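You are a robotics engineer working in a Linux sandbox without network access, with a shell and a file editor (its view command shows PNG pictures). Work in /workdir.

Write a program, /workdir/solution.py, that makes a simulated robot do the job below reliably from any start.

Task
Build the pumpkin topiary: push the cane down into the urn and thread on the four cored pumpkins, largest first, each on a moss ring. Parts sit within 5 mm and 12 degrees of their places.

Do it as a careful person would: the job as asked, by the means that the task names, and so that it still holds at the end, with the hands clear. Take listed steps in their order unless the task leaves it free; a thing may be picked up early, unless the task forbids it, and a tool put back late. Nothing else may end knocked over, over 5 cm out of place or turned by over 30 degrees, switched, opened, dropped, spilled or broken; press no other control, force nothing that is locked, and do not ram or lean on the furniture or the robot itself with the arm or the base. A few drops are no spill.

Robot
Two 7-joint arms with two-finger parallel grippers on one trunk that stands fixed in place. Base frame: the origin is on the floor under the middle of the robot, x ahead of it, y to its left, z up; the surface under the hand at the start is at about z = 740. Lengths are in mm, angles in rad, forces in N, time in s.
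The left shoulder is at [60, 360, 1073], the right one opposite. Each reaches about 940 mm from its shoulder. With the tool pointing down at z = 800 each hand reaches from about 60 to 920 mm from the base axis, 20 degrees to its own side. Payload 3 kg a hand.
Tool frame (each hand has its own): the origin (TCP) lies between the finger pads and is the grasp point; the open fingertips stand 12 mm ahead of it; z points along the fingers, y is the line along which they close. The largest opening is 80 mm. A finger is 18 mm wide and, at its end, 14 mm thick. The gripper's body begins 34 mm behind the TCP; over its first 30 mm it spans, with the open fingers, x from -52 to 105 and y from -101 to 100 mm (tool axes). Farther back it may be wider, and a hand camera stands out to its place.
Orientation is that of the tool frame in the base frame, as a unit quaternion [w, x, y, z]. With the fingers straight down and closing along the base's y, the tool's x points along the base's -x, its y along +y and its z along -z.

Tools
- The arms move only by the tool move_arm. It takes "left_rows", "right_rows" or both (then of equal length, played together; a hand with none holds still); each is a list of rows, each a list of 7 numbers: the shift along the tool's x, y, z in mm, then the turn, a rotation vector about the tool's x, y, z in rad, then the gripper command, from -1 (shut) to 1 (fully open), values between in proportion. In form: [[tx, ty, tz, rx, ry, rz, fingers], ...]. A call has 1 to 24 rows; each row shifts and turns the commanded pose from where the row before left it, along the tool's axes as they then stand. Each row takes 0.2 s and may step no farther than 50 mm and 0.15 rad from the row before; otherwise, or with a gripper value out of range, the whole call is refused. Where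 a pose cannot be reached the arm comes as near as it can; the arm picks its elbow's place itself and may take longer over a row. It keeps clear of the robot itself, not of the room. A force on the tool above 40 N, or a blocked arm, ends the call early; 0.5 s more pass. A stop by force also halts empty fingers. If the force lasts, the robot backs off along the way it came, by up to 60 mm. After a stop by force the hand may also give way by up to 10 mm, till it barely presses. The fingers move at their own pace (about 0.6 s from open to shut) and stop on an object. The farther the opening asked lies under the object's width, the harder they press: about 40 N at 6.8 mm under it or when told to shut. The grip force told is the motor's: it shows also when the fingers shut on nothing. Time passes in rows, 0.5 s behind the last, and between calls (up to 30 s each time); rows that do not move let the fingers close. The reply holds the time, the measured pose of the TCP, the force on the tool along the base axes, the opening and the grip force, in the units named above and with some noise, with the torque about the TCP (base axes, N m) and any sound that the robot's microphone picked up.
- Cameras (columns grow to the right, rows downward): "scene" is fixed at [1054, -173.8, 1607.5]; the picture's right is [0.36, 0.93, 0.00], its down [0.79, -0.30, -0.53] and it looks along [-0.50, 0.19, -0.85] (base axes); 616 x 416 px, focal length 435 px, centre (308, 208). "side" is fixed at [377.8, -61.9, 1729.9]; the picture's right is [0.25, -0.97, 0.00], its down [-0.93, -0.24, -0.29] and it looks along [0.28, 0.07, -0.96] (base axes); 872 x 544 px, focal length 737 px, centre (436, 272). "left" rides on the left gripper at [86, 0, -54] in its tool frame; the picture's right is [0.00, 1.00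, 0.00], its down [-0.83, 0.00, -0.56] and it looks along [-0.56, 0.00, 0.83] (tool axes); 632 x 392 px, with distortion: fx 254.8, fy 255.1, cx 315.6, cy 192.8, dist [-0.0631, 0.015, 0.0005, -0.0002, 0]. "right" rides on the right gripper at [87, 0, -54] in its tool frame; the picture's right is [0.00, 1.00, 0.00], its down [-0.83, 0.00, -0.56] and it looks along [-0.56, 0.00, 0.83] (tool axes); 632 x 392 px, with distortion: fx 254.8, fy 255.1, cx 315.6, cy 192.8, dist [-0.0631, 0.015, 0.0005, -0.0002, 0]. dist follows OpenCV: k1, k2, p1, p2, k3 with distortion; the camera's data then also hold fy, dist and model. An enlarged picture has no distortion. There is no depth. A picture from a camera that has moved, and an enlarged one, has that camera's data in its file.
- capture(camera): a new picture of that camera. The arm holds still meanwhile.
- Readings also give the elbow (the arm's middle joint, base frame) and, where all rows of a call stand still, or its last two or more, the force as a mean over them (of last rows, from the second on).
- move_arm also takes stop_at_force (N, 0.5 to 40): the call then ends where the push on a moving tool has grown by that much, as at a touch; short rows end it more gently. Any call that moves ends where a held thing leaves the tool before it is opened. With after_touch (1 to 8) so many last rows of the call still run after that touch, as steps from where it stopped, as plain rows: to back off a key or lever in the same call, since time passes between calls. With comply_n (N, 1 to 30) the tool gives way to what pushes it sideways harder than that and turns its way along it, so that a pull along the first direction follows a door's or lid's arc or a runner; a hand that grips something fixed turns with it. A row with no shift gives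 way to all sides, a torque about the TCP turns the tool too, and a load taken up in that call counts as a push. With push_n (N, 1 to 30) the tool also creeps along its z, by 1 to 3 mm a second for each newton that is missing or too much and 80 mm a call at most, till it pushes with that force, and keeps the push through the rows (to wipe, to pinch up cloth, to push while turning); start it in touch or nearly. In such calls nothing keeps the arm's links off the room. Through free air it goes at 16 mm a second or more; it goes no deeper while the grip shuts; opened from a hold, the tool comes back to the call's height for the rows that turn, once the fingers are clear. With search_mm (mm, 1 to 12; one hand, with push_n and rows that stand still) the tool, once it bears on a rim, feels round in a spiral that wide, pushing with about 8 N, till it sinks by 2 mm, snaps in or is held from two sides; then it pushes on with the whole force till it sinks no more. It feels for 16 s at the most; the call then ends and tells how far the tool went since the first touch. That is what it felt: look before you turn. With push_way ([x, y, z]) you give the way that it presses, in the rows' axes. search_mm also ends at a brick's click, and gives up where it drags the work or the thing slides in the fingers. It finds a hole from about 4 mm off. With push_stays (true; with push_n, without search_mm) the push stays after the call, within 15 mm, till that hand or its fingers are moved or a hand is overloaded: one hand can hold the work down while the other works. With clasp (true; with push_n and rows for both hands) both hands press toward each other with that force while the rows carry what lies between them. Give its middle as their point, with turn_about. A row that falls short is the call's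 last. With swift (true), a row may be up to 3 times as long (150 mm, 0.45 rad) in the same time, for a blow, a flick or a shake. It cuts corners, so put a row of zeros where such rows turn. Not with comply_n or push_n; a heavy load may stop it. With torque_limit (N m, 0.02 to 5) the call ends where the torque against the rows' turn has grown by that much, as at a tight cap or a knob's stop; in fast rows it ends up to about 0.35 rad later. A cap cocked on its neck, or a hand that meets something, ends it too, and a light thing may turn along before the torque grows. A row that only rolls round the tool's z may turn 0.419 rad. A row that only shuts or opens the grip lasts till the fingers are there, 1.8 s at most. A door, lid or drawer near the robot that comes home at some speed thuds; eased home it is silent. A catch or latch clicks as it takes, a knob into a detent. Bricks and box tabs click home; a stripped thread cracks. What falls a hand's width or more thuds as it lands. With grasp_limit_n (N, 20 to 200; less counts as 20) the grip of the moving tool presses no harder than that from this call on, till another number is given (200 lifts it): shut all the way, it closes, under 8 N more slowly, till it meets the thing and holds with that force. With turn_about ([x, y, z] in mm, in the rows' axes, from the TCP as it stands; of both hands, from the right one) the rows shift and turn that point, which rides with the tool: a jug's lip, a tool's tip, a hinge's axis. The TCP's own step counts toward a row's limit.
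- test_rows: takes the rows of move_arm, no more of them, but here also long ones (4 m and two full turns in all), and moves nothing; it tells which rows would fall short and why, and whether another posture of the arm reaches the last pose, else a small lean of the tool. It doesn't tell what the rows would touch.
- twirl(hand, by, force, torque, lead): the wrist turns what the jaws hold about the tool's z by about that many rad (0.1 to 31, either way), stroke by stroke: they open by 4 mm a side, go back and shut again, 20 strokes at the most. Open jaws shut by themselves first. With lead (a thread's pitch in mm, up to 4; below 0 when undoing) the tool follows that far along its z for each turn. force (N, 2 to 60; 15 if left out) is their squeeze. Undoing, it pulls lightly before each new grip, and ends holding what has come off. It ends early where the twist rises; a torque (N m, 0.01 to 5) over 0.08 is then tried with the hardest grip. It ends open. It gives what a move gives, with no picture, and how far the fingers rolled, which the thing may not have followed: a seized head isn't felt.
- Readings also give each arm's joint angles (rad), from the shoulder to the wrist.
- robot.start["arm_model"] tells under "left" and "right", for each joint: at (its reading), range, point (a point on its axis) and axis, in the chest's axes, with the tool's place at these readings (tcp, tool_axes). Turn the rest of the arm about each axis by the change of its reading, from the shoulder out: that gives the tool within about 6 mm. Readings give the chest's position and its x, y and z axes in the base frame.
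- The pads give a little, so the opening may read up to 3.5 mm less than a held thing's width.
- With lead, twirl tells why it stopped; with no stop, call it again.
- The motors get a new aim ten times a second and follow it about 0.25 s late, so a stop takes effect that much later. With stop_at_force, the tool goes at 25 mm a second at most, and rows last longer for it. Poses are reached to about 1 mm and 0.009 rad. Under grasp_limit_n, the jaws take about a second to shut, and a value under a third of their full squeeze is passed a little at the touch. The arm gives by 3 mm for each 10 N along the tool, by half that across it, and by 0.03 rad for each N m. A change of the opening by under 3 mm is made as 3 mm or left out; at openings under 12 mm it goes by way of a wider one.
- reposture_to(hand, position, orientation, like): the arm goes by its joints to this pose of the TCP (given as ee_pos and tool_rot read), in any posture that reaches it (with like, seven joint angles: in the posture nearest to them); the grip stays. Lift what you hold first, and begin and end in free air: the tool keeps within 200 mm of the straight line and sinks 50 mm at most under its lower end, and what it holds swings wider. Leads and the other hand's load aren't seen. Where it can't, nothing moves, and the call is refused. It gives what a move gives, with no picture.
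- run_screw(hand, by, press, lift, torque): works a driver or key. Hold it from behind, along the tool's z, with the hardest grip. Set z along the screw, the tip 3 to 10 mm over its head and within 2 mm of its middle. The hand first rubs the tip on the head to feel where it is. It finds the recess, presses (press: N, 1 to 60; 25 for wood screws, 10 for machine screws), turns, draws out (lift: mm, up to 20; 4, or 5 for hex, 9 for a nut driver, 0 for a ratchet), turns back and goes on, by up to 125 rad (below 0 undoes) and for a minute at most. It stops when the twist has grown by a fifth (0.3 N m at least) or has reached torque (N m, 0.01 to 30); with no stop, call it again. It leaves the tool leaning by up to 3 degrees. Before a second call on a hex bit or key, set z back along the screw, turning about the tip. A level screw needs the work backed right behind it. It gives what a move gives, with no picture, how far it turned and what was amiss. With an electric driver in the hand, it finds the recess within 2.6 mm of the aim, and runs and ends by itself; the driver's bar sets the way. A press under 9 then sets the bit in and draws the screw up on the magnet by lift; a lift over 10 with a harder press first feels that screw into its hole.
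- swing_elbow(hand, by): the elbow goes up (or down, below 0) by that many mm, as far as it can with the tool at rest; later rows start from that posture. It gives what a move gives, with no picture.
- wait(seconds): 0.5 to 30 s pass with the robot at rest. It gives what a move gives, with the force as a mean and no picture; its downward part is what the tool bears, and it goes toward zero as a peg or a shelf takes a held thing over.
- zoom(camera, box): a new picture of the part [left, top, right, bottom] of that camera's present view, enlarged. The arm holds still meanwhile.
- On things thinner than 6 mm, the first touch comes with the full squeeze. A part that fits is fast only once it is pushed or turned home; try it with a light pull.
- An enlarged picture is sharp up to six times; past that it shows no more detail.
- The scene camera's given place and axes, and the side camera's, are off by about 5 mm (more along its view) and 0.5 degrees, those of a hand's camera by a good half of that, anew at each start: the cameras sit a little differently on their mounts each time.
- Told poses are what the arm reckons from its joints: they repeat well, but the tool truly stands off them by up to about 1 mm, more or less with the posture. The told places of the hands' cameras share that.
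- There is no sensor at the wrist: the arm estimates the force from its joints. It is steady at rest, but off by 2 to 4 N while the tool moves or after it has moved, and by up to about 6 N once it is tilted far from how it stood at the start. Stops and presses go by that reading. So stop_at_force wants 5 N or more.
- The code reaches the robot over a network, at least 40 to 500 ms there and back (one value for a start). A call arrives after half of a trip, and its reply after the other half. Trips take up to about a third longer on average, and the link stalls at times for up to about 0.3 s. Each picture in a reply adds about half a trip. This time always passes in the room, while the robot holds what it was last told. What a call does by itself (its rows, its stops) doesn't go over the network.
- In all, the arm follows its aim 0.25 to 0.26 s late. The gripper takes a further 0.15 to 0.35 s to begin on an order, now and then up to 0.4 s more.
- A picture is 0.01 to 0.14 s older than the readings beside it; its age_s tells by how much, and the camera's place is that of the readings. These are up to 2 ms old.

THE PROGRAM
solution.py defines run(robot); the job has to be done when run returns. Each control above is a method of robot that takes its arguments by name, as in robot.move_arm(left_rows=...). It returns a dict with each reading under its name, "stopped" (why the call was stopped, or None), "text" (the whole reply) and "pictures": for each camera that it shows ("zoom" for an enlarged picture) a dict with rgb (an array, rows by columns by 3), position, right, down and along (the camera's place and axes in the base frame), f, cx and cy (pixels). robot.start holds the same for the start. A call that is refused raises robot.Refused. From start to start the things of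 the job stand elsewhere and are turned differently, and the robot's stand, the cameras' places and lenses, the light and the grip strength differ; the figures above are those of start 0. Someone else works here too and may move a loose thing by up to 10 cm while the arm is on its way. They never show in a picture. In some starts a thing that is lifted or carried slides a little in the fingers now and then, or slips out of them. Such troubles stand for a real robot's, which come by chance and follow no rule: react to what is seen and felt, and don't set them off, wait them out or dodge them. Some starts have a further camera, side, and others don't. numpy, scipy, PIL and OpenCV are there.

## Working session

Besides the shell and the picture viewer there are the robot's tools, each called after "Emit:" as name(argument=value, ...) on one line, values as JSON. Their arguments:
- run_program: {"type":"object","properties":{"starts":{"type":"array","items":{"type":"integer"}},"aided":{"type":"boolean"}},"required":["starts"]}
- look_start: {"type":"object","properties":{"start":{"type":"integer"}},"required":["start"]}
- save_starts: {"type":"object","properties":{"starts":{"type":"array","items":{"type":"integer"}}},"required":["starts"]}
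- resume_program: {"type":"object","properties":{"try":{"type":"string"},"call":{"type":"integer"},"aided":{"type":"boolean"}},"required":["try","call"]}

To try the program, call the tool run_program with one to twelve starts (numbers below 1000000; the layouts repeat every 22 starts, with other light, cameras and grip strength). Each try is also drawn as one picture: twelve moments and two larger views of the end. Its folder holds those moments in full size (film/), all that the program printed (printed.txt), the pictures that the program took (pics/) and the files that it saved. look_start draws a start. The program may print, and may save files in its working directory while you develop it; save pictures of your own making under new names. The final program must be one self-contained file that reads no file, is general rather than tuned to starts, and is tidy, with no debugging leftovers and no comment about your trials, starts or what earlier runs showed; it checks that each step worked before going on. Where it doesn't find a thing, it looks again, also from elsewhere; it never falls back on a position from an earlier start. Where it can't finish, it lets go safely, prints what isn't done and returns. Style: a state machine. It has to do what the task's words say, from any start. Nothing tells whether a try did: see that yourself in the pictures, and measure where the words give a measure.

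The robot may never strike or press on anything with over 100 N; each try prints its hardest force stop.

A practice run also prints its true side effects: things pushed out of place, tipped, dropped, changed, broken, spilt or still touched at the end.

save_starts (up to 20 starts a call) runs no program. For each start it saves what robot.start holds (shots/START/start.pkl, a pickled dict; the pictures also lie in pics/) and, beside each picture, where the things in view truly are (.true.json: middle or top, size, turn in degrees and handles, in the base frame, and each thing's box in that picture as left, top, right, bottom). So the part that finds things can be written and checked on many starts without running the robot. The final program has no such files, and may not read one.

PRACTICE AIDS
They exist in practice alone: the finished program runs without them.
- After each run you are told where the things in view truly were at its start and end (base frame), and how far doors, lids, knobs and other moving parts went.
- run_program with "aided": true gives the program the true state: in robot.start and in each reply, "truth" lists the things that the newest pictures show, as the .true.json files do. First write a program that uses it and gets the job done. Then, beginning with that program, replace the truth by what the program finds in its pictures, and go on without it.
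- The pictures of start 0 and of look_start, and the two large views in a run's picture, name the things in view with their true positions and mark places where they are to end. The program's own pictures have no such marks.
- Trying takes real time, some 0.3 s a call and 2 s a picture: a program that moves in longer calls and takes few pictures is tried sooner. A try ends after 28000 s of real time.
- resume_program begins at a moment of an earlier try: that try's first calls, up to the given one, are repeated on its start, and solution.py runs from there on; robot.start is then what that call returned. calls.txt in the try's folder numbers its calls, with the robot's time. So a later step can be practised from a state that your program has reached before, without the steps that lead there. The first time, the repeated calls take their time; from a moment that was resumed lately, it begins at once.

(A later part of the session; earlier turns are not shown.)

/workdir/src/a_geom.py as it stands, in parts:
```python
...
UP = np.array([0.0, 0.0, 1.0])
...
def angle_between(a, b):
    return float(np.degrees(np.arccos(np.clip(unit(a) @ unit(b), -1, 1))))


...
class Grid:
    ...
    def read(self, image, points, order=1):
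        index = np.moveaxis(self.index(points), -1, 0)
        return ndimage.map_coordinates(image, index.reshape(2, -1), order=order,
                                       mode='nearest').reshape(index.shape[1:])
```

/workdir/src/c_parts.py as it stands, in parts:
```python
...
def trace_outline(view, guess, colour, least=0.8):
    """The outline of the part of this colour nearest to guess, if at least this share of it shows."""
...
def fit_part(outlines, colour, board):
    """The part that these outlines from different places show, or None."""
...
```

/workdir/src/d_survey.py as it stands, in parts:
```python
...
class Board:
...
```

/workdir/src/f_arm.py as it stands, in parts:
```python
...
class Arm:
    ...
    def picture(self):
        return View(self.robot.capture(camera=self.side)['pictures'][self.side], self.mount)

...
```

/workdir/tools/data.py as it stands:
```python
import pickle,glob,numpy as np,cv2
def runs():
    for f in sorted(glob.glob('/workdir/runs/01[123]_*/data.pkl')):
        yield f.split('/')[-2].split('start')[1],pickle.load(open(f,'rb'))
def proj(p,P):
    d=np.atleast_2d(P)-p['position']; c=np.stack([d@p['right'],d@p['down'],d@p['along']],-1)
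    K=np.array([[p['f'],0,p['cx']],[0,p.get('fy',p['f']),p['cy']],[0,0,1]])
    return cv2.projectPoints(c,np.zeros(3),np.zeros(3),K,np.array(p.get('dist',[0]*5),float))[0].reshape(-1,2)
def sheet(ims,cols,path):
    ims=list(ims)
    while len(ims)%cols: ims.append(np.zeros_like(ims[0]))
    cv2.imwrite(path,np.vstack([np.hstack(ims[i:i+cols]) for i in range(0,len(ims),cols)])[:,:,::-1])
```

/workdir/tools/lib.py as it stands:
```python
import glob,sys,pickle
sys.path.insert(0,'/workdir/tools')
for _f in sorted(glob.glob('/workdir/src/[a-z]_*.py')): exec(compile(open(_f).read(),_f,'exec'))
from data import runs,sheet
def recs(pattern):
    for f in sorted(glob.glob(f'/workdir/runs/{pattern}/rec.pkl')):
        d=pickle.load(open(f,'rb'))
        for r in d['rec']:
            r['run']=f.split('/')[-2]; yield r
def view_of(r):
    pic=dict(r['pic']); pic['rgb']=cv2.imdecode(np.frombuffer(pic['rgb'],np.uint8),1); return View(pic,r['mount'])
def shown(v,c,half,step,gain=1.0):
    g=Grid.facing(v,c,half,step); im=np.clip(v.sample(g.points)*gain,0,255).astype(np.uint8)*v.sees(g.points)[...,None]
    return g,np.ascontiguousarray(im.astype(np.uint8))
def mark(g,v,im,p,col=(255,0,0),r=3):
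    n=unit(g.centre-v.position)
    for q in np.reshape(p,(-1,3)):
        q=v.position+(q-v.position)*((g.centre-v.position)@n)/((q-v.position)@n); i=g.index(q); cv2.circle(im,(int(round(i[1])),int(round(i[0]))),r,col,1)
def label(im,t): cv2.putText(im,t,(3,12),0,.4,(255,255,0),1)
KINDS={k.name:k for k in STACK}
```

Emit:
run_program(starts=[0,1,18,16], aided=true)

```text
start 0: the program ran to its end; ended at 672 s after 421 calls; force stops 0; side effects: none; picture: runs/016_start0/film.png
truly, at the start (base frame, mm): iron urn middle [697.0, -27.0, 782.0], turned 88.0 degrees; moss ring middle [758.0, 181.0, 759.0], turned 106.0 degrees; large cored pumpkin middle [841.0, -226.0, 771.0], turned -88.0 degrees; moss ring middle [740.0, -209.0, 759.0], turned -69.0 degrees; medium cored pumpkin middle [557.0, 167.0, 764.0], turned -52.0 degrees; moss ring middle [593.0, -240.0, 759.0], turned 146.0 degrees; small cored pumpkin middle [830.0, -25.0, 767.0], turned -83.0 degrees; moss ring middle [718.0, -140.0, 759.0], turned 84.0 degrees; stemmed cored pumpkin middle [823.0, -100.0, 771.0], turned 131.0 degrees; garden cane middle [611.0, -15.0, 768.0], turned 54.0 degrees; folded blue t-shirt middle [763.0, -463.0, 771.0], turned -89.0 degrees; folded blue t-shirt middle [761.0, -460.0, 750.0], turned -91.0 degrees; topiary board middle [711.0, -12.0, 754.0], turned -88.0 degrees
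truly, at the end (base frame, mm): iron urn middle [697.0, -27.0, 782.0], turned 88.0 degrees; moss ring middle [696.0, -26.0, 869.0], turned -20.0 degrees; large cored pumpkin middle [696.0, -27.0, 842.0], turned -20.0 degrees; moss ring middle [696.0, -28.0, 815.0], turned -35.0 degrees; medium cored pumpkin middle [696.0, -27.0, 894.0], turned -86.0 degrees; moss ring middle [697.0, -29.0, 919.0], turned 150.0 degrees; small cored pumpkin middle [697.0, -29.0, 942.0], turned 122.0 degrees; moss ring middle [698.0, -30.0, 965.0], turned 144.0 degrees; stemmed cored pumpkin middle [697.0, -28.0, 991.0], turned 160.0 degrees; garden cane middle [697.0, -28.0, 879.0], turned 56.0 degrees
approach_part: the medium pumpkin is no longer where it was
The topiary is built.

start 1: the program ran to its end; ended at 576 s after 317 calls; force stops 0; side effects: none; picture: runs/016_start1/film.png
truly, at the start (base frame, mm): iron urn middle [806.0, -103.0, 782.0], turned -2.0 degrees; moss ring middle [635.0, 134.0, 759.0], turned 97.0 degrees; large cored pumpkin middle [804.0, -292.0, 771.0], turned -59.0 degrees; moss ring middle [711.0, 106.0, 759.0], turned 69.0 degrees; medium cored pumpkin middle [690.0, 219.0, 762.0], turned 78.0 degrees; moss ring middle [894.0, -285.0, 757.0], turned 62.0 degrees; small cored pumpkin middle [778.0, 138.0, 767.0], turned 90.0 degrees; moss ring middle [639.0, -233.0, 759.0], turned 97.0 degrees; stemmed cored pumpkin middle [831.0, -191.0, 771.0], turned -12.0 degrees; garden cane middle [656.0, -57.0, 768.0], turned 165.0 degrees; topiary board middle [756.0, -59.0, 754.0], turned -91.0 degrees; folded blue t-shirt middle [813.0, -463.0, 771.0], turned -89.0 degrees; folded blue t-shirt middle [811.0, -460.0, 750.0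], turned -91.0 degrees
truly, at the end (base frame, mm): iron urn middle [806.0, -103.0, 782.0], turned -2.0 degrees; moss ring middle [635.0, 134.0, 759.0], turned 97.0 degrees; large cored pumpkin middle [805.0, -104.0, 842.0], turned 65.0 degrees; moss ring middle [805.0, -104.0, 869.0], turned 101.0 degrees; medium cored pumpkin middle [684.0, 246.0, 757.0], turned 59.0 degrees; moss ring middle [894.0, -285.0, 757.0], turned 62.0 degrees; small cored pumpkin middle [778.0, 138.0, 767.0], turned 90.0 degrees; moss ring middle [806.0, -105.0, 815.0], turned 108.0 degrees; stemmed cored pumpkin middle [831.0, -191.0, 771.0], turned -12.0 degrees; garden cane middle [805.0, -104.0, 879.0], turned 70.0 degrees
set_down: the left arm finds no free way
recover: the left arm finds no free way
recover: the left arm finds no free way
recover: the left arm finds no free way
recover: the left arm finds no free way
recover: the left arm finds no free way
recover: the left arm finds no free way
recover: the left arm finds no free way
recover: the left arm finds no free way
recover: the left arm finds no free way
recover: the left arm finds no free way
Not done: thread on the medium pumpkin, thread on the moss ring, thread on the small pumpkin, thread on the moss ring, thread on the stemmed pumpkin.

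start 18: the program ran to its end; ended at 286 s after 192 calls; force stops 0; side effects: none; picture: runs/016_start18/film.png
truly, at the start (base frame, mm): iron urn middle [761.0, -152.0, 782.0], turned -179.0 degrees; moss ring middle [765.0, 212.0, 755.0], turned -2.0 degrees; large cored pumpkin middle [717.0, -44.0, 771.0], turned 164.0 degrees; moss ring middle [670.0, -133.0, 759.0], turned -176.0 degrees; medium cored pumpkin middle [782.0, 118.0, 769.0], turned -103.0 degrees; moss ring middle [861.0, -259.0, 755.0], turned 91.0 degrees; small cored pumpkin middle [669.0, 260.0, 756.0], turned -43.0 degrees; moss ring middle [575.0, -228.0, 757.0], turned -103.0 degrees; stemmed cored pumpkin middle [702.0, 35.0, 771.0], turned -171.0 degrees; garden cane middle [615.0, -60.0, 768.0], turned 155.0 degrees; topiary board middle [715.0, -60.0, 754.0], turned -90.0 degrees; folded blue t-shirt middle [763.0, -463.0, 771.0], turned -89.0 degrees; folded blue t-shirt middle [761.0, -460.0, 750.0], turned -91.0 degrees
truly, at the end (base frame, mm): iron urn middle [761.0, -152.0, 782.0], turned -179.0 degrees; moss ring middle [765.0, 212.0, 755.0], turned -2.0 degrees; large cored pumpkin middle [717.0, -44.0, 771.0], turned 164.0 degrees; moss ring middle [670.0, -133.0, 759.0], turned -176.0 degrees; medium cored pumpkin middle [782.0, 118.0, 769.0], turned -103.0 degrees; moss ring middle [861.0, -259.0, 755.0], turned 91.0 degrees; small cored pumpkin middle [669.0, 260.0, 756.0], turned -43.0 degrees; moss ring middle [575.0, -228.0, 757.0], turned -103.0 degrees; stemmed cored pumpkin middle [702.0, 35.0, 771.0], turned -171.0 degrees; garden cane middle [615.0, -60.0, 768.0], turned 155.0 degrees
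examine: the right arm did not get there
examine: the right arm did not get there
take_stock: the right arm finds no free way
take_stock: the right arm finds no free way
take_stock: the right arm finds no free way
take_stock: the right arm finds no free way
take_stock: the right arm finds no free way
take_stock: the right arm finds no free way
take_stock: the right arm finds no free way
take_stock: the right arm finds no free way
take_stock: the right arm finds no free way
Not done: push the cane down into the urn, thread on the moss ring, thread on the large pumpkin, thread on the moss ring, thread on the medium pumpkin, thread on the moss ring, thread on the small pumpkin, thread on the moss ring, thread on the stemmed pumpkin.

start 16: the program ran to its end; ended at 784 s after 445 calls; force stops 0; side effects: none; picture: runs/016_start16/film.png
truly, at the start (base frame, mm): iron urn middle [712.0, -19.0, 782.0], turned 68.0 degrees; moss ring middle [577.0, 289.0, 759.0], turned -14.0 degrees; large cored pumpkin middle [854.0, -126.0, 771.0], turned 158.0 degrees; moss ring middle [663.0, 164.0, 759.0], turned 4.0 degrees; medium cored pumpkin middle [749.0, 253.0, 769.0], turned 132.0 degrees; moss ring middle [820.0, 8.0, 759.0], turned -91.0 degrees; small cored pumpkin middle [812.0, 349.0, 767.0], turned 112.0 degrees; moss ring middle [692.0, -144.0, 759.0], turned 23.0 degrees; stemmed cored pumpkin middle [600.0, -77.0, 771.0], turned 13.0 degrees; garden cane middle [612.0, 87.0, 768.0], turned 97.0 degrees; folded blue t-shirt middle [763.0, -313.0, 771.0], turned -89.0 degrees; folded blue t-shirt middle [761.0, -310.0, 750.0], turned -91.0 degrees
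truly, at the end (base frame, mm): iron urn middle [712.0, -19.0, 782.0], turned 68.0 degrees; moss ring middle [577.0, 289.0, 759.0], turned -14.0 degrees; large cored pumpkin middle [808.0, 68.0, 780.0], turned -41.0 degrees; moss ring middle [663.0, 164.0, 759.0], turned 4.0 degrees; medium cored pumpkin middle [711.0, -20.0, 840.0], turned 101.0 degrees; moss ring middle [720.0, -15.0, 815.0], turned -161.0 degrees; small cored pumpkin middle [812.0, 349.0, 767.0], turned 112.0 degrees; moss ring middle [834.0, 91.0, 774.0], turned 141.0 degrees; stemmed cored pumpkin middle [600.0, -77.0, 771.0], turned 13.0 degrees; garden cane middle [877.0, 134.0, 765.0], turned 167.0 degrees; topiary board middle [712.0, 92.0, 754.0], turned -87.0 degrees; orange t-shirt middle [977.0, 74.0, 765.0], its own corners (two of the hem, then the upper outer ends) [[995.0, 66.0, 741.0], [961.0, 124.0, 741.0], [939.0, 160.0, 744.0], [1043.0, 1.0, 741.0]], the middle of its top edge [979.0, 197.0, 742.0], 24% lying open
approach_part: the right arm finds no free way
thread: the medium pumpkin missed the cane
check_stack: the medium pumpkin is not on the cane
choose: the medium pumpkin is not in sight
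check_stack: the medium pumpkin is not on the cane
choose: the medium pumpkin is not in sight
check_stack: the medium pumpkin is not on the cane
take_stock: the right arm finds no free way
take_stock: the right arm finds no free way
take_stock: the right arm finds no free way
take_stock: the right arm finds no free way
take_stock: the right arm finds no free way
Not done: thread on the medium pumpkin, thread on the moss ring, thread on the small pumpkin, thread on the moss ring, thread on the stemmed pumpkin.
```

```bash
cd /workdir && grep -v "^[0-9]* choose\|^[0-9]* examine" runs/016_start16/log.txt | cut -c1-330 | head -70
```

```text
0 survey t=54 cpu=2.0 (([711.9, -19. , 806.5]), Board(centre=([713. ,  87.8, 752. ]), yaw=(2.5747351376805323)), [([ 2. , -1.1, -4.8, -2.8,  1.7, -0.7]), ([ 2.6,  0.2,  0.3,  7.8,  4.1, -4.9])])
43 take_stock t=66 cpu=7.7 (([('mo', ([ 691.5, -144.7,  758. ]), False), ('mo', ([820.6,   7.6, 758. ]), False), ('mo', ([576.4, 289.7, 758. ]), False), ('mo', ([663.1, 164.2, 758. ]), False), ('la', ([ 856.9, -127.3,  767. ]), False), ('sm', ([810.2, 349.4, 767. ]), False), ('st', ([599.1, -76.9, 767. ]), False), ('me', ([749.3
99 plan_move t=152 cpu=1.3 
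99 approach_part t=165 cpu=0.1 ((('mo', ([820.4,   8.6, 759.5])), 'left', 'lean', -15, 'held', ([-2.6,  0. ,  8. ]), 'yaw', 155), ['0.89@1.0'])
103 pick t=175 cpu=0.0 (43.8, ([-1.9, -0. ,  7.7]), ([ 14.6,  -0.3, -55.4]), 'foot', ([804.9,  14.9, 829.8]))
111 set_down t=200 cpu=0.3 
126 plan_cane t=216 cpu=0.3 [[617.6 -23.1 768. ] [606.7 197.  768. ]]
130 approach_cane t=225 cpu=0.1 (None, 'right', 'lean', -90, 'held', ([-18.,   0.,   2.]), 'yaw', 93)
134 pick t=236 cpu=0.0 (6.6, ([-18.1,   0. ,   2.6]), ([57.3, -0.1, -0. ]), 'foot', ([606.1, 198.6, 847.1]))
143 aim_cane t=257 cpu=0.4 (6.6, ([-16.9,   0.1,   3.1]), ([57.3,  0. ,  0.1]), 'foot', ([710.6, -18.6, 820. ]))
153 insert_cane t=266 cpu=0.0 [3.5, 2.4, -3.9]
157 check_cane t=287 cpu=0.8 ((([712.1, -18.7, 991. ]), [('iron u', [712.0, -19.0, 782.0], 0), ('stemme', [600.0, -77.0, 771.0], 0), ('garden', [712.0, -19.0, 879.0], 0)]), ['0.80@2.9', '0.86@3.5', 'loc[712.1 -18.7 991. ]'])
166 approach_part t=295 cpu=0.1 ((('mo', ([672.3,  91.5, 759.5])), 'left', 'lean', -45, 'held', ([-5.,  0.,  8.]), 'yaw', 51), ['0.83@0.7'])
170 pick t=304 cpu=0.0 (45.1, ([-5.2,  0. ,  8. ]), ([ 40.5,   0.1, -40.5]), 'foot', ([703.2, 130.4, 811.6]))
176 aim_part t=309 cpu=0.3 ((45.1, ([-4.1,  0. ,  9.1]), ([ 40.5,   0.1, -40.5]), 'foot', ([ 712.4,  -19.1, 1005.6])), ['0.93@0.2', '0.73@1.5'])
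182 thread t=320 cpu=0.0 
186 check_stack t=327 cpu=0.1 (('', [('iron u', [712.0, -19.0, 782.0], 0), ('moss r', [577.0, 289.0, 759.0], 0), ('moss r', [663.0, 164.0, 759.0], 0), ('moss r', [712.0, -18.0, 815.0], 0), ('moss r', [692.0, -144.0, 759.0], 0), ('garden', [712.0, -19.0, 879.0], 0)]), ['0.77@1.0'])
189 approach_part TROUBLE the right arm finds no free way []
190 recover t=329 cpu=0.0 
190 take_stock t=344 cpu=6.3 (([('mo', ([ 692.4, -144.1,  759.5]), True), ('mo', ([577. , 289.6, 759.5]), True), ('mo', ([663.7, 163.8, 759.5]), True), ('la', ([ 853.6, -125.7,  771.5]), True), ('sm', ([812. , 350.1, 767.5]), True), ('st', ([599.4, -76.7, 766. ]), True), ('me', ([748.7, 253.2, 769.5]), True)], None), ['0.90@1.3'
208 approach_part t=359 cpu=0.1 ((('la', ([ 853.7, -127.1,  771.5])), 'right', 'lean', -45, 'held', ([-0.,  0.,  2.]), 'yaw', -134), ['0.89@1.4'])
212 pick t=370 cpu=0.0 (58.1, ([0.5, 0. , 1.9]), ([ 40.3,  -0.2, -40.7]), 'foot', ([ 819.8, -163.1,  811.6]))
221 aim_part t=376 cpu=0.3 ((58.1, ([1.6, 1. , 3. ]), ([ 40.3,  -0.2, -40.7]), 'foot', ([ 712.9,  -19.2, 1005.3])), ['0.94@1.2', '0.75@1.8'])
228 thread t=387 cpu=0.0 
232 check_stack t=391 cpu=0.1 (('', [('iron u', [712.0, -19.0, 782.0], 0), ('large ', [712.0, -20.0, 842.0], 0), ('garden', [712.0, -19.0, 879.0], 0)]), ['0.82@0.5'])
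234 approach_part t=401 cpu=0.2 ((('mo', ([ 692.2, -145.6,  759.5])), 'right', 'lean', -45, 'held', ([-5.,  0.,  8.]), 'yaw', -116), ['0.85@1.6'])
238 pick t=412 cpu=0.0 (43.8, ([-5.1,  0. ,  6.9]), ([ 40.3,   0.3, -40.7]), 'foot', ([ 669.8, -190.9,  811.7]))
247 aim_part t=417 cpu=0.3 ((43.8, ([-3.7,  0.5,  8.4]), ([ 40.3,   0.3, -40.7]), 'foot', ([ 713.3,  -19.4, 1006. ])), ['0.95@1.3', '0.79@2.1'])
252 thread t=427 cpu=0.0 
256 check_stack t=431 cpu=0.1 (('', [('iron u', [712.0, -19.0, 782.0], 0), ('moss r', [577.0, 289.0, 759.0], 0), ('moss r', [663.0, 164.0, 759.0], 0), ('moss r', [712.0, -18.0, 815.0], 0), ('moss r', [712.0, -21.0, 869.0], 0), ('garden', [712.0, -19.0, 879.0], 0)]), ['0.76@1.6'])
258 approach_part t=443 cpu=0.1 ((('me', ([748.9, 252.7, 769.5])), 'left', 'lean', -45, 'held', ([-0.,  0.,  2.]), 'yaw', -159), ['0.55@0.5'])
263 pick t=451 cpu=0.0 (51.1, ([ 0.3, -0. ,  1.6]), ([ 40.7,   0. , -40.3]), 'foot', ([703. , 235. , 811.7]))
270 aim_part t=466 cpu=0.4 ((50.8, ([ 2.8, -1.5,  4.1]), ([ 40.7,   0. , -40.3]), 'foot', ([ 711.7,  -18.5, 1006.3])), ['0.93@0.3', '0.43@3.8'])
   call 279 left stopped in row 9 (left hand): the force on the tool changed by as much as was asked; the commanded pose now lies on the row's line, as far along as the tool got ['stopped in row 9 (left hand): the force on the tool changed by as much as was asked; the commanded pose now lies on the '] [712.5, -13.6, 1003.7] [-4.
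278 thread TROUBLE the medium pumpkin missed the cane []
   call 287 left stopped in row 7 (left hand): the force on the tool changed by as much as was asked; the commanded pose now lies on the row's line, as far along as the tool got ['stopped in row 7 (left hand): the force on the tool changed by as much as was asked; the commanded pose now lies on the '] [630.8, 85.0, 780.3] [-0.6,
280 recover t=490 cpu=0.3 
289 take_stock t=505 cpu=5.5 (([('mo', ([577. , 289.6, 759.5]), True), ('mo', ([663.7, 163.8, 759.5]), True), ('sm', ([812. , 350.1, 767.5]), True), ('st', ([599.4, -76.7, 766. ]), True), ('me', ([634.9,  88.1, 769.5]), False), ('mo', ([847.6,  80.6, 758. ]), False), ('la', ([822.3,  78.5, 767. ]), False), ('me', ([662.5, 543.2,
332 approach_part t=575 cpu=0.1 ((('me', ([629.6,  91.3, 769.5])), 'left', 'lean', -45, 'held', ([-4.,  0.,  7.]), 'yaw', 95), ['0.56@0.0'])
335 pick t=583 cpu=0.0 (51.4, ([-3.3, -0. ,  7.4]), ([ 40.5,   0. , -40.5]), 'foot', ([625. , 139.1, 811.2]))
342 aim_part t=590 cpu=0.3 ((51.4, ([-3.6,  0.5,  7. ]), ([ 40.5,   0. , -40.5]), 'foot', ([ 718.6,    2.5, 1005.5])), ['0.36@21.9', '0.63@0.7'])
349 thread t=601 cpu=0.0 
353 check_stack t=616 cpu=0.6 (('', [('iron u', [712.0, -19.0, 782.0], 0), ('moss r', [577.0, 289.0, 759.0], 0), ('moss r', [663.0, 164.0, 759.0], 0), ('moss r', [720.0, -15.0, 815.0], 0), ('moss r', [834.0, 91.0, 774.0], 112), ('garden', [877.0, 134.0, 765.0], 99)]), ['0.22@5.7', '0.22@4.2', '0.24@5.1'])
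360 take_stock t=636 cpu=7.5 (([('mo', ([577. , 289.6, 759.5]), True), ('mo', ([663.7, 163.8, 759.5]), True), ('sm', ([812. , 350.1, 767.5]), True), ('st', ([599.4, -76.7, 766. ]), True), ('la', ([807.7,  68.7, 780.6]), False), ('mo', ([839.9,  81.8, 758. ]), False), ('la', ([814.3,  78. , 767. ]), False), ('st', ([730.5,  36.3,
403 recover t=704 cpu=0.0 
403 check_stack t=720 cpu=0.3 (('', [('iron u', [712.0, -19.0, 782.0], 0), ('moss r', [577.0, 289.0, 759.0], 0), ('moss r', [663.0, 164.0, 759.0], 0), ('moss r', [720.0, -15.0, 815.0], 0), ('moss r', [834.0, 91.0, 774.0], 112), ('garden', [877.0, 134.0, 765.0], 99)]), ['0.21@5.3', '0.21@4.3', '0.09@5.2'])
410 take_stock t=735 cpu=7.0 (([('mo', ([577. , 289.6, 759.5]), True), ('mo', ([663.7, 163.8, 759.5]), True), ('sm', ([812. , 350.1, 767.5]), True), ('st', ([599.4, -76.7, 766. ]), True), ('mo', ([847.5,  85.5, 758. ]), False), ('la', ([821. ,  73.8, 767. ]), False)], None), ['0.78@1.2', '0.76@0.7'])
439 recover t=770 cpu=0.0 
439 check_stack t=784 cpu=0.3 (('', [('iron u', [712.0, -19.0, 782.0], 0), ('moss r', [577.0, 289.0, 759.0], 0), ('moss r', [663.0, 164.0, 759.0], 0), ('moss r', [720.0, -15.0, 815.0], 0), ('moss r', [834.0, 91.0, 774.0], 112), ('garden', [877.0, 134.0, 765.0], 99)]), ['0.20@5.3', '0.23@3.9', '0.09@5.4'])
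445 take_stock TROUBLE the right arm finds no free way []
445 recover t=784 cpu=0.0 
445 take_stock TROUBLE the right arm finds no free way []
445 recover t=784 cpu=0.0 
445 take_stock TROUBLE the right arm finds no free way []
445 recover t=784 cpu=0.0 
445 take_stock TROUBLE the right arm finds no free way []
445 recover t=784 cpu=0.0 
445 take_stock TROUBLE the right arm finds no free way []
445 give_up t=784 cpu=0.2 
```

View /workdir/runs/016_start16/film.png

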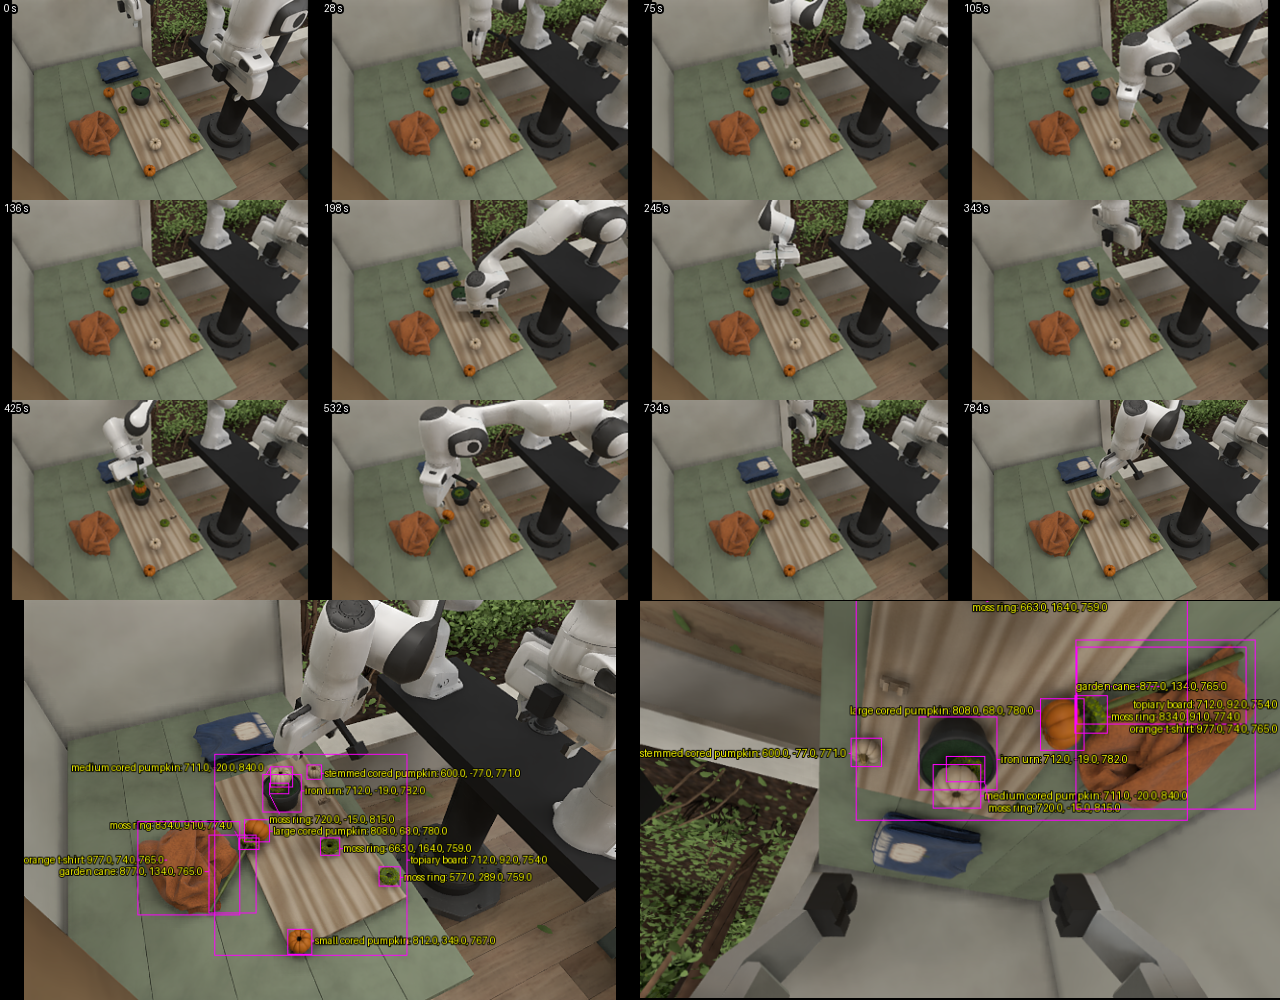

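```bash
cd /workdir && grep "call 279\|call 287" runs/016_start16/log.txt | sed 's/.*\] \[/[/' ; grep "call 279" runs/016_start16/log.txt | tail -c 120; sed -n 264,292p runs/016_start16/calls.txt | cut -c1-200; cat > /tmp/a.py <<'EOF'
exec(open('/workdir/tools/lib.py').read())
ims=[]
for r in recs('016_start16'):
    if r['state']=='aim_part' and 245<r['n']<350:
        v=view_of(r); im=v.picture['rgb'].copy(); label(im,str(r['n'])); ims.append(cv2.resize(im,(474,292)))
        L=[l for l in r['loads'] if l][0]
        print(r['n'],L[0],np.round(L[3]+L[4]@L[1],1),[(t['name'][:6],t['centre'],t.get('tilt')) for t in r['truth'] if t['name'][:3] in (L[0][:3],'gar') and t['centre'][2]>800])
sheet(ims,3,'/workdir/view/a.png')
EOF
python3 /tmp/a.py
```

```text
[-4.5, 0.7, 3.3]
[-0.6, -0.7, 1.1]
the tool changed by as much as was asked; the commanded pose now lies on the '] [712.5, -13.6, 1003.7] [-4.5, 0.7, 3.3]
264 443.8 s move_arm
265 444.5 s move_arm
266 445.3 s move_arm
267 447.5 s move_arm
268 448.3 s move_arm
269 450.0 s move_arm
270 451.4 s move_arm
271 456.9 s move_arm
272 462.2 s move_arm
273 462.3 s zoom
274 463.8 s move_arm
275 464.0 s zoom
276 464.9 s move_arm
277 465.7 s move_arm
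278 466.5 s move_arm
279 469.1 s move_arm
280 470.0 s move_arm
281 475.7 s move_arm
282 481.1 s move_arm
283 482.7 s move_arm
284 483.9 s move_arm
285 484.6 s move_arm
286 485.5 s move_arm
287 487.6 s move_arm
288 488.7 s move_arm
289 489.9 s move_arm
290 495.3 s move_arm
291 497.1 s move_arm
292 498.3 s move_arm
249 moss ring [ 734.7  -90.2 1041.4] [('moss r', [712.0, -18.0, 815.0], 0), ('moss r', [734.0, -89.0, 1042.0], 0), ('garden', [712.0, -19.0, 879.0], 0)]
251 moss ring [ 713.6  -19.4 1021.6] [('moss r', [712.0, -18.0, 815.0], 0), ('moss r', [713.0, -18.0, 1022.0], 1), ('garden', [712.0, -19.0, 879.0], 0)]
273 medium pumpkin [ 738.1   51.2 1048.4] [('medium', [738.0, 51.0, 1041.0], 15), ('garden', [712.0, -19.0, 879.0], 0)]
275 medium pumpkin [ 711.4  -18.8 1032.4] [('medium', [711.0, -19.0, 1025.0], 15), ('garden', [712.0, -19.0, 879.0], 0)]
344 medium pumpkin [ 736.4   50.3 1041.7] [('medium', [736.0, 50.0, 1042.0], 0)]
346 medium pumpkin [ 719.6    1.5 1033.3] [('medium', [720.0, 2.0, 1034.0], 0)]
```

View /workdir/view/a.png

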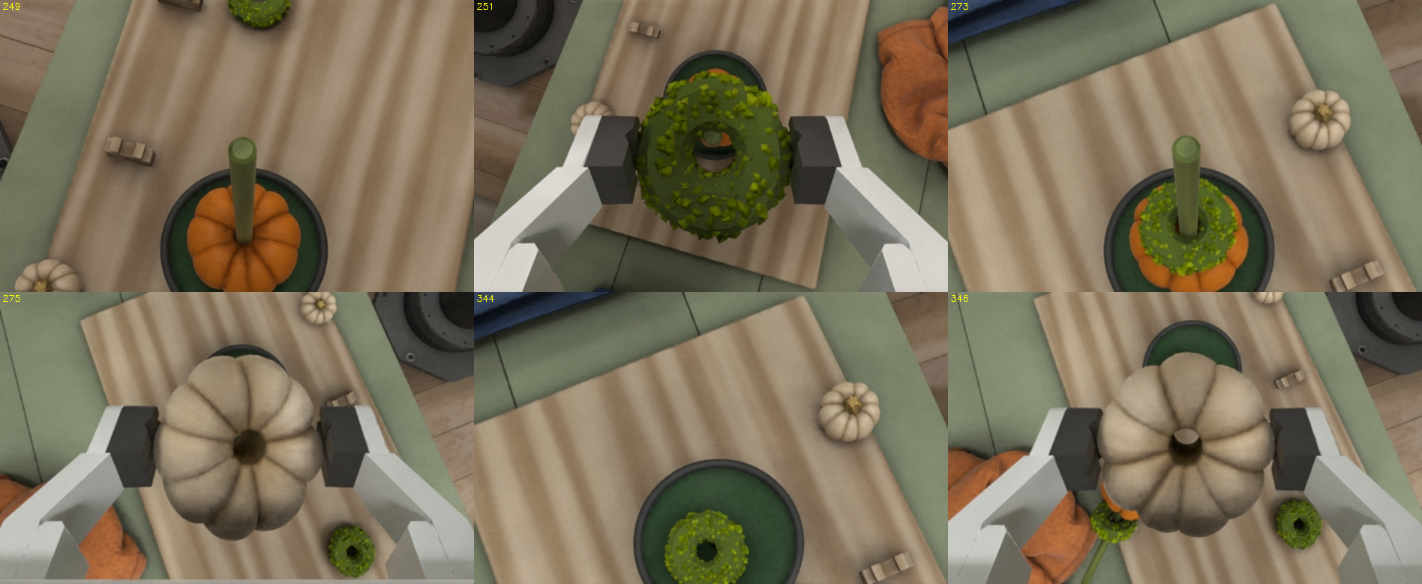

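```bash
cd /workdir && grep -v "^[0-9]* choose" runs/016_start18/log.txt | cut -c1-260 | head -40; echo; grep -v "^[0-9]* choose\|^[0-9]* examine" runs/016_start1/log.txt | cut -c1-260 | tail -18 | head -9; echo;  grep -B3 -A4 "TROUBLE" runs/016_start0/log.txt | cut -c1-260
```

```text
0 survey t=43 cpu=1.7 (([ 761.4, -152.4,  806.5]), Board(centre=([712. , -58.9, 752. ]), yaw=(0.03190403277674114)), [([ 0.7,  4.5, -3.3, -3. , -1.1, -0.4]), ([-0.2, -1.7, -0.8, -2.6, -2.5, -0.4])])
35 take_stock t=56 cpu=7.5 (([('mo', ([764. , 210.6, 758. ]), False), ('mo', ([ 575.4, -227.4,  758. ]), False), ('mo', ([ 857. , -257.5,  758. ]), False), ('mo', ([ 669.9, -132.7,  758. ]), False), ('la', ([720.2, -47. , 767. ]), False), ('sm', ([665.6, 256.1
52 examine t=80 cpu=0.6 ('mo', ([764. , 210.6, 758. ]), '->', 'mo', ([764.6, 212.6, 756. ]), 26, False)
60 examine t=90 cpu=0.4 ('mo', ([ 575.4, -227.4,  758. ]), '->', 'mo', ([ 574.9, -227.2,  756.9]), 37, False)
66 examine t=99 cpu=0.4 ('mo', ([ 857. , -257.5,  758. ]), '->', 'mo', ([ 574.9, -227.2,  756.9]), 37, False)
71 examine t=105 cpu=0.2 ('mo', ([ 669.9, -132.7,  758. ]), '->', 'mo', ([ 670.3, -132.1,  759.5]), 0, True)
75 examine t=110 cpu=0.4 ('la', ([720.2, -47. , 767. ]), '->', 'la', ([717.6, -42.4, 771.5]), 0, True)
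79 examine t=119 cpu=0.6 ('sm', ([665.6, 256.1, 767. ]), '->', 'sm', ([670.4, 259.9, 755.5]), 180, True)
84 examine t=126 cpu=0.5 ('st', ([702.5,  34.2, 767. ]), '->', 'st', ([702. ,  34.6, 766. ]), 0, True)
88 examine t=132 cpu=0.3 ('me', ([785.4, 117.9, 767. ]), '->', 'me', ([782.2, 117.9, 769.5]), 0, True)
92 examine t=145 cpu=1.1 ('me', ([663.3, 387.1, 767. ]), '->', 'me', ([782.2, 117.9, 769.5]), 0, True)
99 take_stock t=162 cpu=5.5 (([('mo', ([764.6, 212.6, 756. ]), True), ('mo', ([ 574.9, -227.2,  756.9]), True), ('mo', ([ 670.3, -132.1,  759.5]), True), ('la', ([717.6, -42.4, 771.5]), True), ('sm', ([670.4, 259.9, 755.5]), False), ('st', ([702. ,  34.6, 766.
117 examine t=176 cpu=0.5 ('sm', ([670.4, 259.9, 755.5]), '->', 'sm', ([670.3, 259.8, 755.5]), 180, True)
122 examine t=190 cpu=0.5 ('mo', ([ 858. , -256.9,  758. ]), '->', 'sm', ([670.3, 259.8, 755.5]), 180, True)
128 take_stock t=200 cpu=6.2 (([('mo', ([764.6, 212.6, 756. ]), True), ('mo', ([ 574.9, -227.2,  756.9]), True), ('mo', ([ 670.3, -132.1,  759.5]), True), ('la', ([717.6, -42.4, 771.5]), True), ('st', ([702. ,  34.6, 766. ]), True), ('me', ([782.2, 117.9, 769.
145 examine t=217 cpu=0.4 ('mo', ([ 856.6, -258.2,  758. ]), '->', 'me', ([643.3, 393.8, 767. ]), 0, False)
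150 examine t=224 cpu=0.2 ('st', ([801.1, 382.8, 767. ]), '->', 'me', ([643.3, 393.8, 767. ]), 0, False)
153 examine TROUBLE the right arm did not get there []
161 recover t=239 cpu=0.0 
161 take_stock t=255 cpu=7.4 (([('mo', ([764.6, 212.6, 756. ]), True), ('mo', ([ 574.9, -227.2,  756.9]), True), ('mo', ([ 670.3, -132.1,  759.5]), True), ('la', ([717.6, -42.4, 771.5]), True), ('st', ([702. ,  34.6, 766. ]), True), ('me', ([782.2, 117.9, 769.
179 examine t=270 cpu=0.5 ('sm', ([670.3, 259.8, 755.5]), '->', 'sm', ([670.3, 259.8, 755.5]), 180, True)
184 examine TROUBLE the right arm did not get there []
192 recover t=286 cpu=0.0 
192 take_stock TROUBLE the right arm finds no free way []
192 recover t=286 cpu=0.0 
192 take_stock TROUBLE the right arm finds no free way []
192 recover t=286 cpu=0.0 
192 take_stock TROUBLE the right arm finds no free way []
192 recover t=286 cpu=0.0 
192 take_stock TROUBLE the right arm finds no free way []
192 recover t=286 cpu=0.0 
192 take_stock TROUBLE the right arm finds no free way []
192 recover t=286 cpu=0.0 
192 take_stock TROUBLE the right arm finds no free way []
192 recover t=286 cpu=0.0 
192 take_stock TROUBLE the right arm finds no free way []
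192 recover t=286 cpu=0.0 
192 take_stock TROUBLE the right arm finds no free way []
192 recover t=286 cpu=0.0 
192 take_stock TROUBLE the right arm finds no free way []

292 thread t=525 cpu=0.0 
296 check_stack t=529 cpu=0.1 (('', [('iron u', [806.0, -103.0, 782.0], 0), ('moss r', [635.0, 134.0, 759.0], 0), ('moss r', [805.0, -104.0, 869.0], 0), ('moss r', [894.0, -285.0, 757.0], 35), ('moss r', [806.0, -105.0, 815.0], 0), ('garden', [805.0, -104.0, 8
298 plan_move t=529 cpu=0.2 
298 approach_part t=539 cpu=0.1 ((('me', ([690.1, 217.9, 762.1])), 'left', 'lean', 0, 'held', ([0., 0., 2.]), 'yaw', -70), ['0.40@1.1'])
302 pick t=550 cpu=0.0 (51.5, ([0.2, 0. , 2.3]), ([ -0. ,   0.3, -57.3]), 'foot', ([689.1, 246.5, 815.2]))
311 set_down TROUBLE the left arm finds no free way []
311 recover TROUBLE the left arm finds no free way []
311 recover TROUBLE the left arm finds no free way []
311 recover TROUBLE the left arm finds no free way []

253 choose t=415 cpu=0.0 
253 examine t=419 cpu=0.4 ('me', ([609.8, 130.7, 769.5]), '->', 'me', ([610.9, 129.6, 769.5]), 0, True)
257 choose t=419 cpu=0.1 
257 approach_part TROUBLE the medium pumpkin is no longer where it was ['0.14@8.7']
261 recover t=428 cpu=0.0 
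261 take_stock t=444 cpu=7.3 (([('mo', ([ 592.5, -240.8,  759.5]), True), ('mo', ([ 717.6, -139.9,  759.5]), True), ('st', ([ 821.9, -100.6,  766. ]), True), ('sm', ([ 655.4, -183.8,  767.5]), True), ('me', ([610.9, 129.6, 769.5]), False), ('me', ([671.9,  84.
279 choose t=444 cpu=0.0 
279 examine t=463 cpu=0.4 ('me', ([610.9, 129.6, 769.5]), '->', 'st', ([ 664.5, -466. ,  767. ]), 0, False)
```

View /workdir/runs/016_start18/film.png

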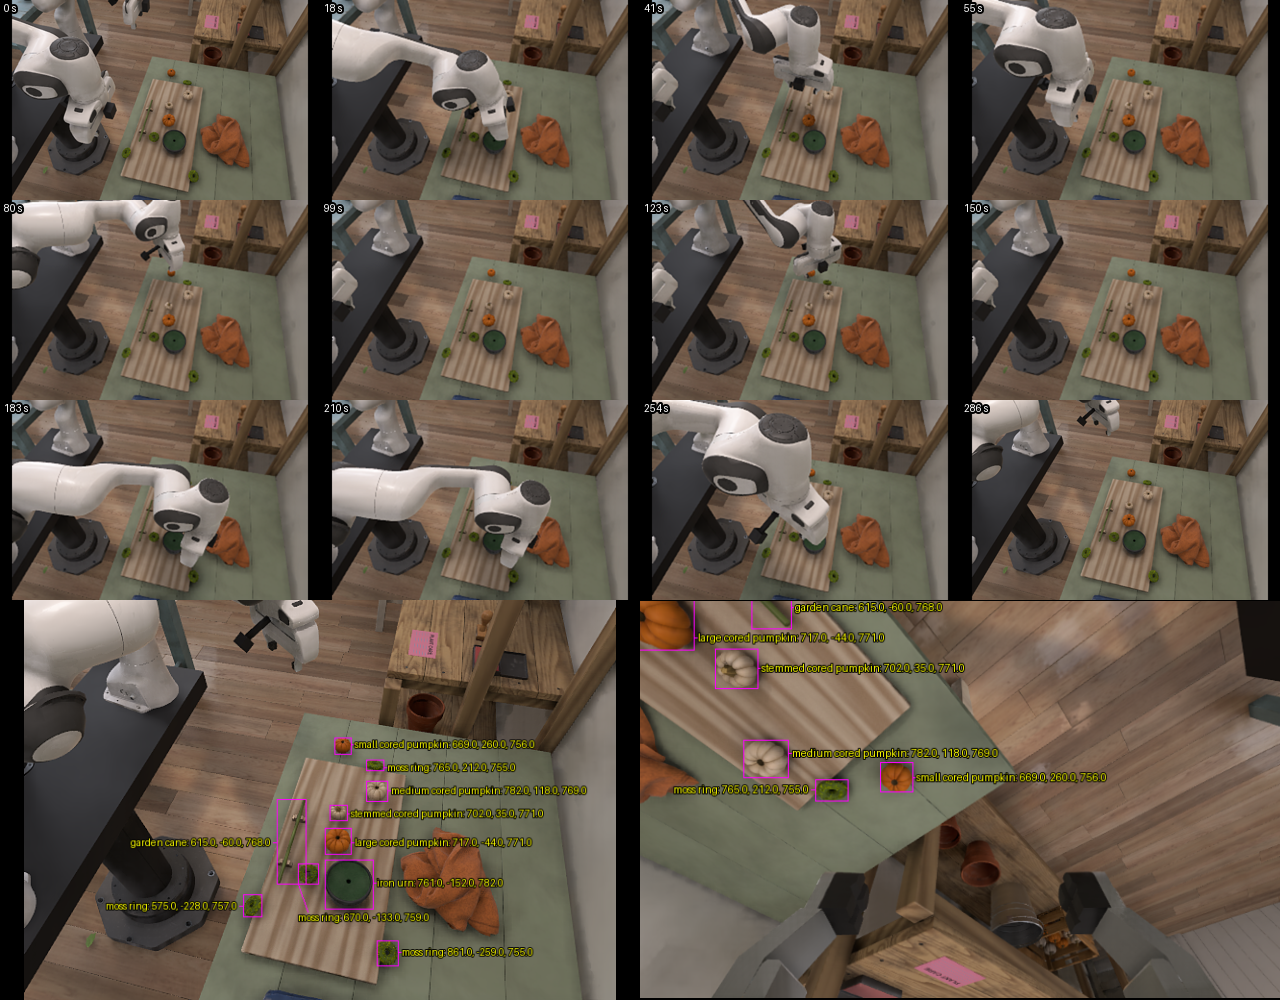

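```bash
cd /workdir && cat > /tmp/a.py <<'EOF'
exec(open('/workdir/tools/lib.py').read())
np.set_printoptions(precision=1,suppress=True)
ims=[];outs=[]
for r in recs('016_start18'):
    if r['state']=='examine' and r['part'][0]=='moss ring' and r['part'][1][0]>850:
        v=view_of(r); c=r['part'][1]; o=trace_outline(v,c,'green'); o2=trace_outline(v,c,'green',0.0)
        g,im=shown(v,c,56,0.4); 
        if o2: mark(g,v,im,o2.line,(255,0,0),1)
        label(im,f"{r['n']} {r['side']} {o is not None} {o2 and o2.q}"); ims.append(im); print(r['n'],v.position,o is not None)
        if o: outs.append(o)
        B=Board(*r['board'])
        if len(outs)>=2:
            p=fit_part(outs[-3:],'green',B); print(p and (p.centre,angle_between(p.axis,UP),p.dbg))
sheet(ims,5,'/workdir/view/a.png')
EOF
python3 /tmp/a.py
```

```text
68 [ 751.2 -185.7  997.3] True
70 [ 773.  -354.9  996.1] True
(array([ 860.8, -257.5,  754.3]), 25.97685426370604, [(np.float64(13.3), 'mo', False, 0.9), (np.float64(13.3), 'mo', False, 0.9), (np.float64(13.3), 'mo', False, 0.9), (np.float64(13.3), 'mo', False, 0.9), (np.float64(99.8), 'mo', False, 0.37)])
125 [ 750.7 -185.   996.1] True
(array([ 860.8, -257.6,  754.5]), 25.86939977167004, [(np.float64(14.9), 'mo', False, 0.9), (np.float64(14.9), 'mo', False, 0.9), (np.float64(14.9), 'mo', False, 0.9), (np.float64(14.9), 'mo', False, 0.9), (np.float64(126.5), 'mo', False, 0.26)])
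127 [ 773.8 -354.4  997.4] True
(array([ 860.4, -257.5,  755.1]), 26.387582057780353, [(np.float64(15.1), 'mo', False, 0.9), (np.float64(15.1), 'mo', False, 0.9), (np.float64(15.1), 'mo', False, 0.9), (np.float64(15.1), 'mo', False, 0.9), (np.float64(124.4), 'mo', False, 0.32)])
147 [ 751.8 -185.4  995.9] True
(array([ 860.5, -257. ,  755.2]), 25.854353620936056, [(np.float64(15.2), 'mo', False, 0.9), (np.float64(15.2), 'mo', False, 0.9), (np.float64(15.2), 'mo', False, 0.9), (np.float64(15.2), 'mo', False, 0.9), (np.float64(130.9), 'mo', False, 0.26)])
149 [ 772.5 -355.8  996.8] True
(array([ 861.2, -257.1,  753.4]), 25.28919804081894, [(np.float64(21.4), 'mo', False, 0.9), (np.float64(21.4), 'mo', False, 0.9), (np.float64(21.4), 'mo', False, 0.9), (np.float64(21.4), 'mo', False, 0.9), (np.float64(129.7), 'mo', False, 0.34)])
```

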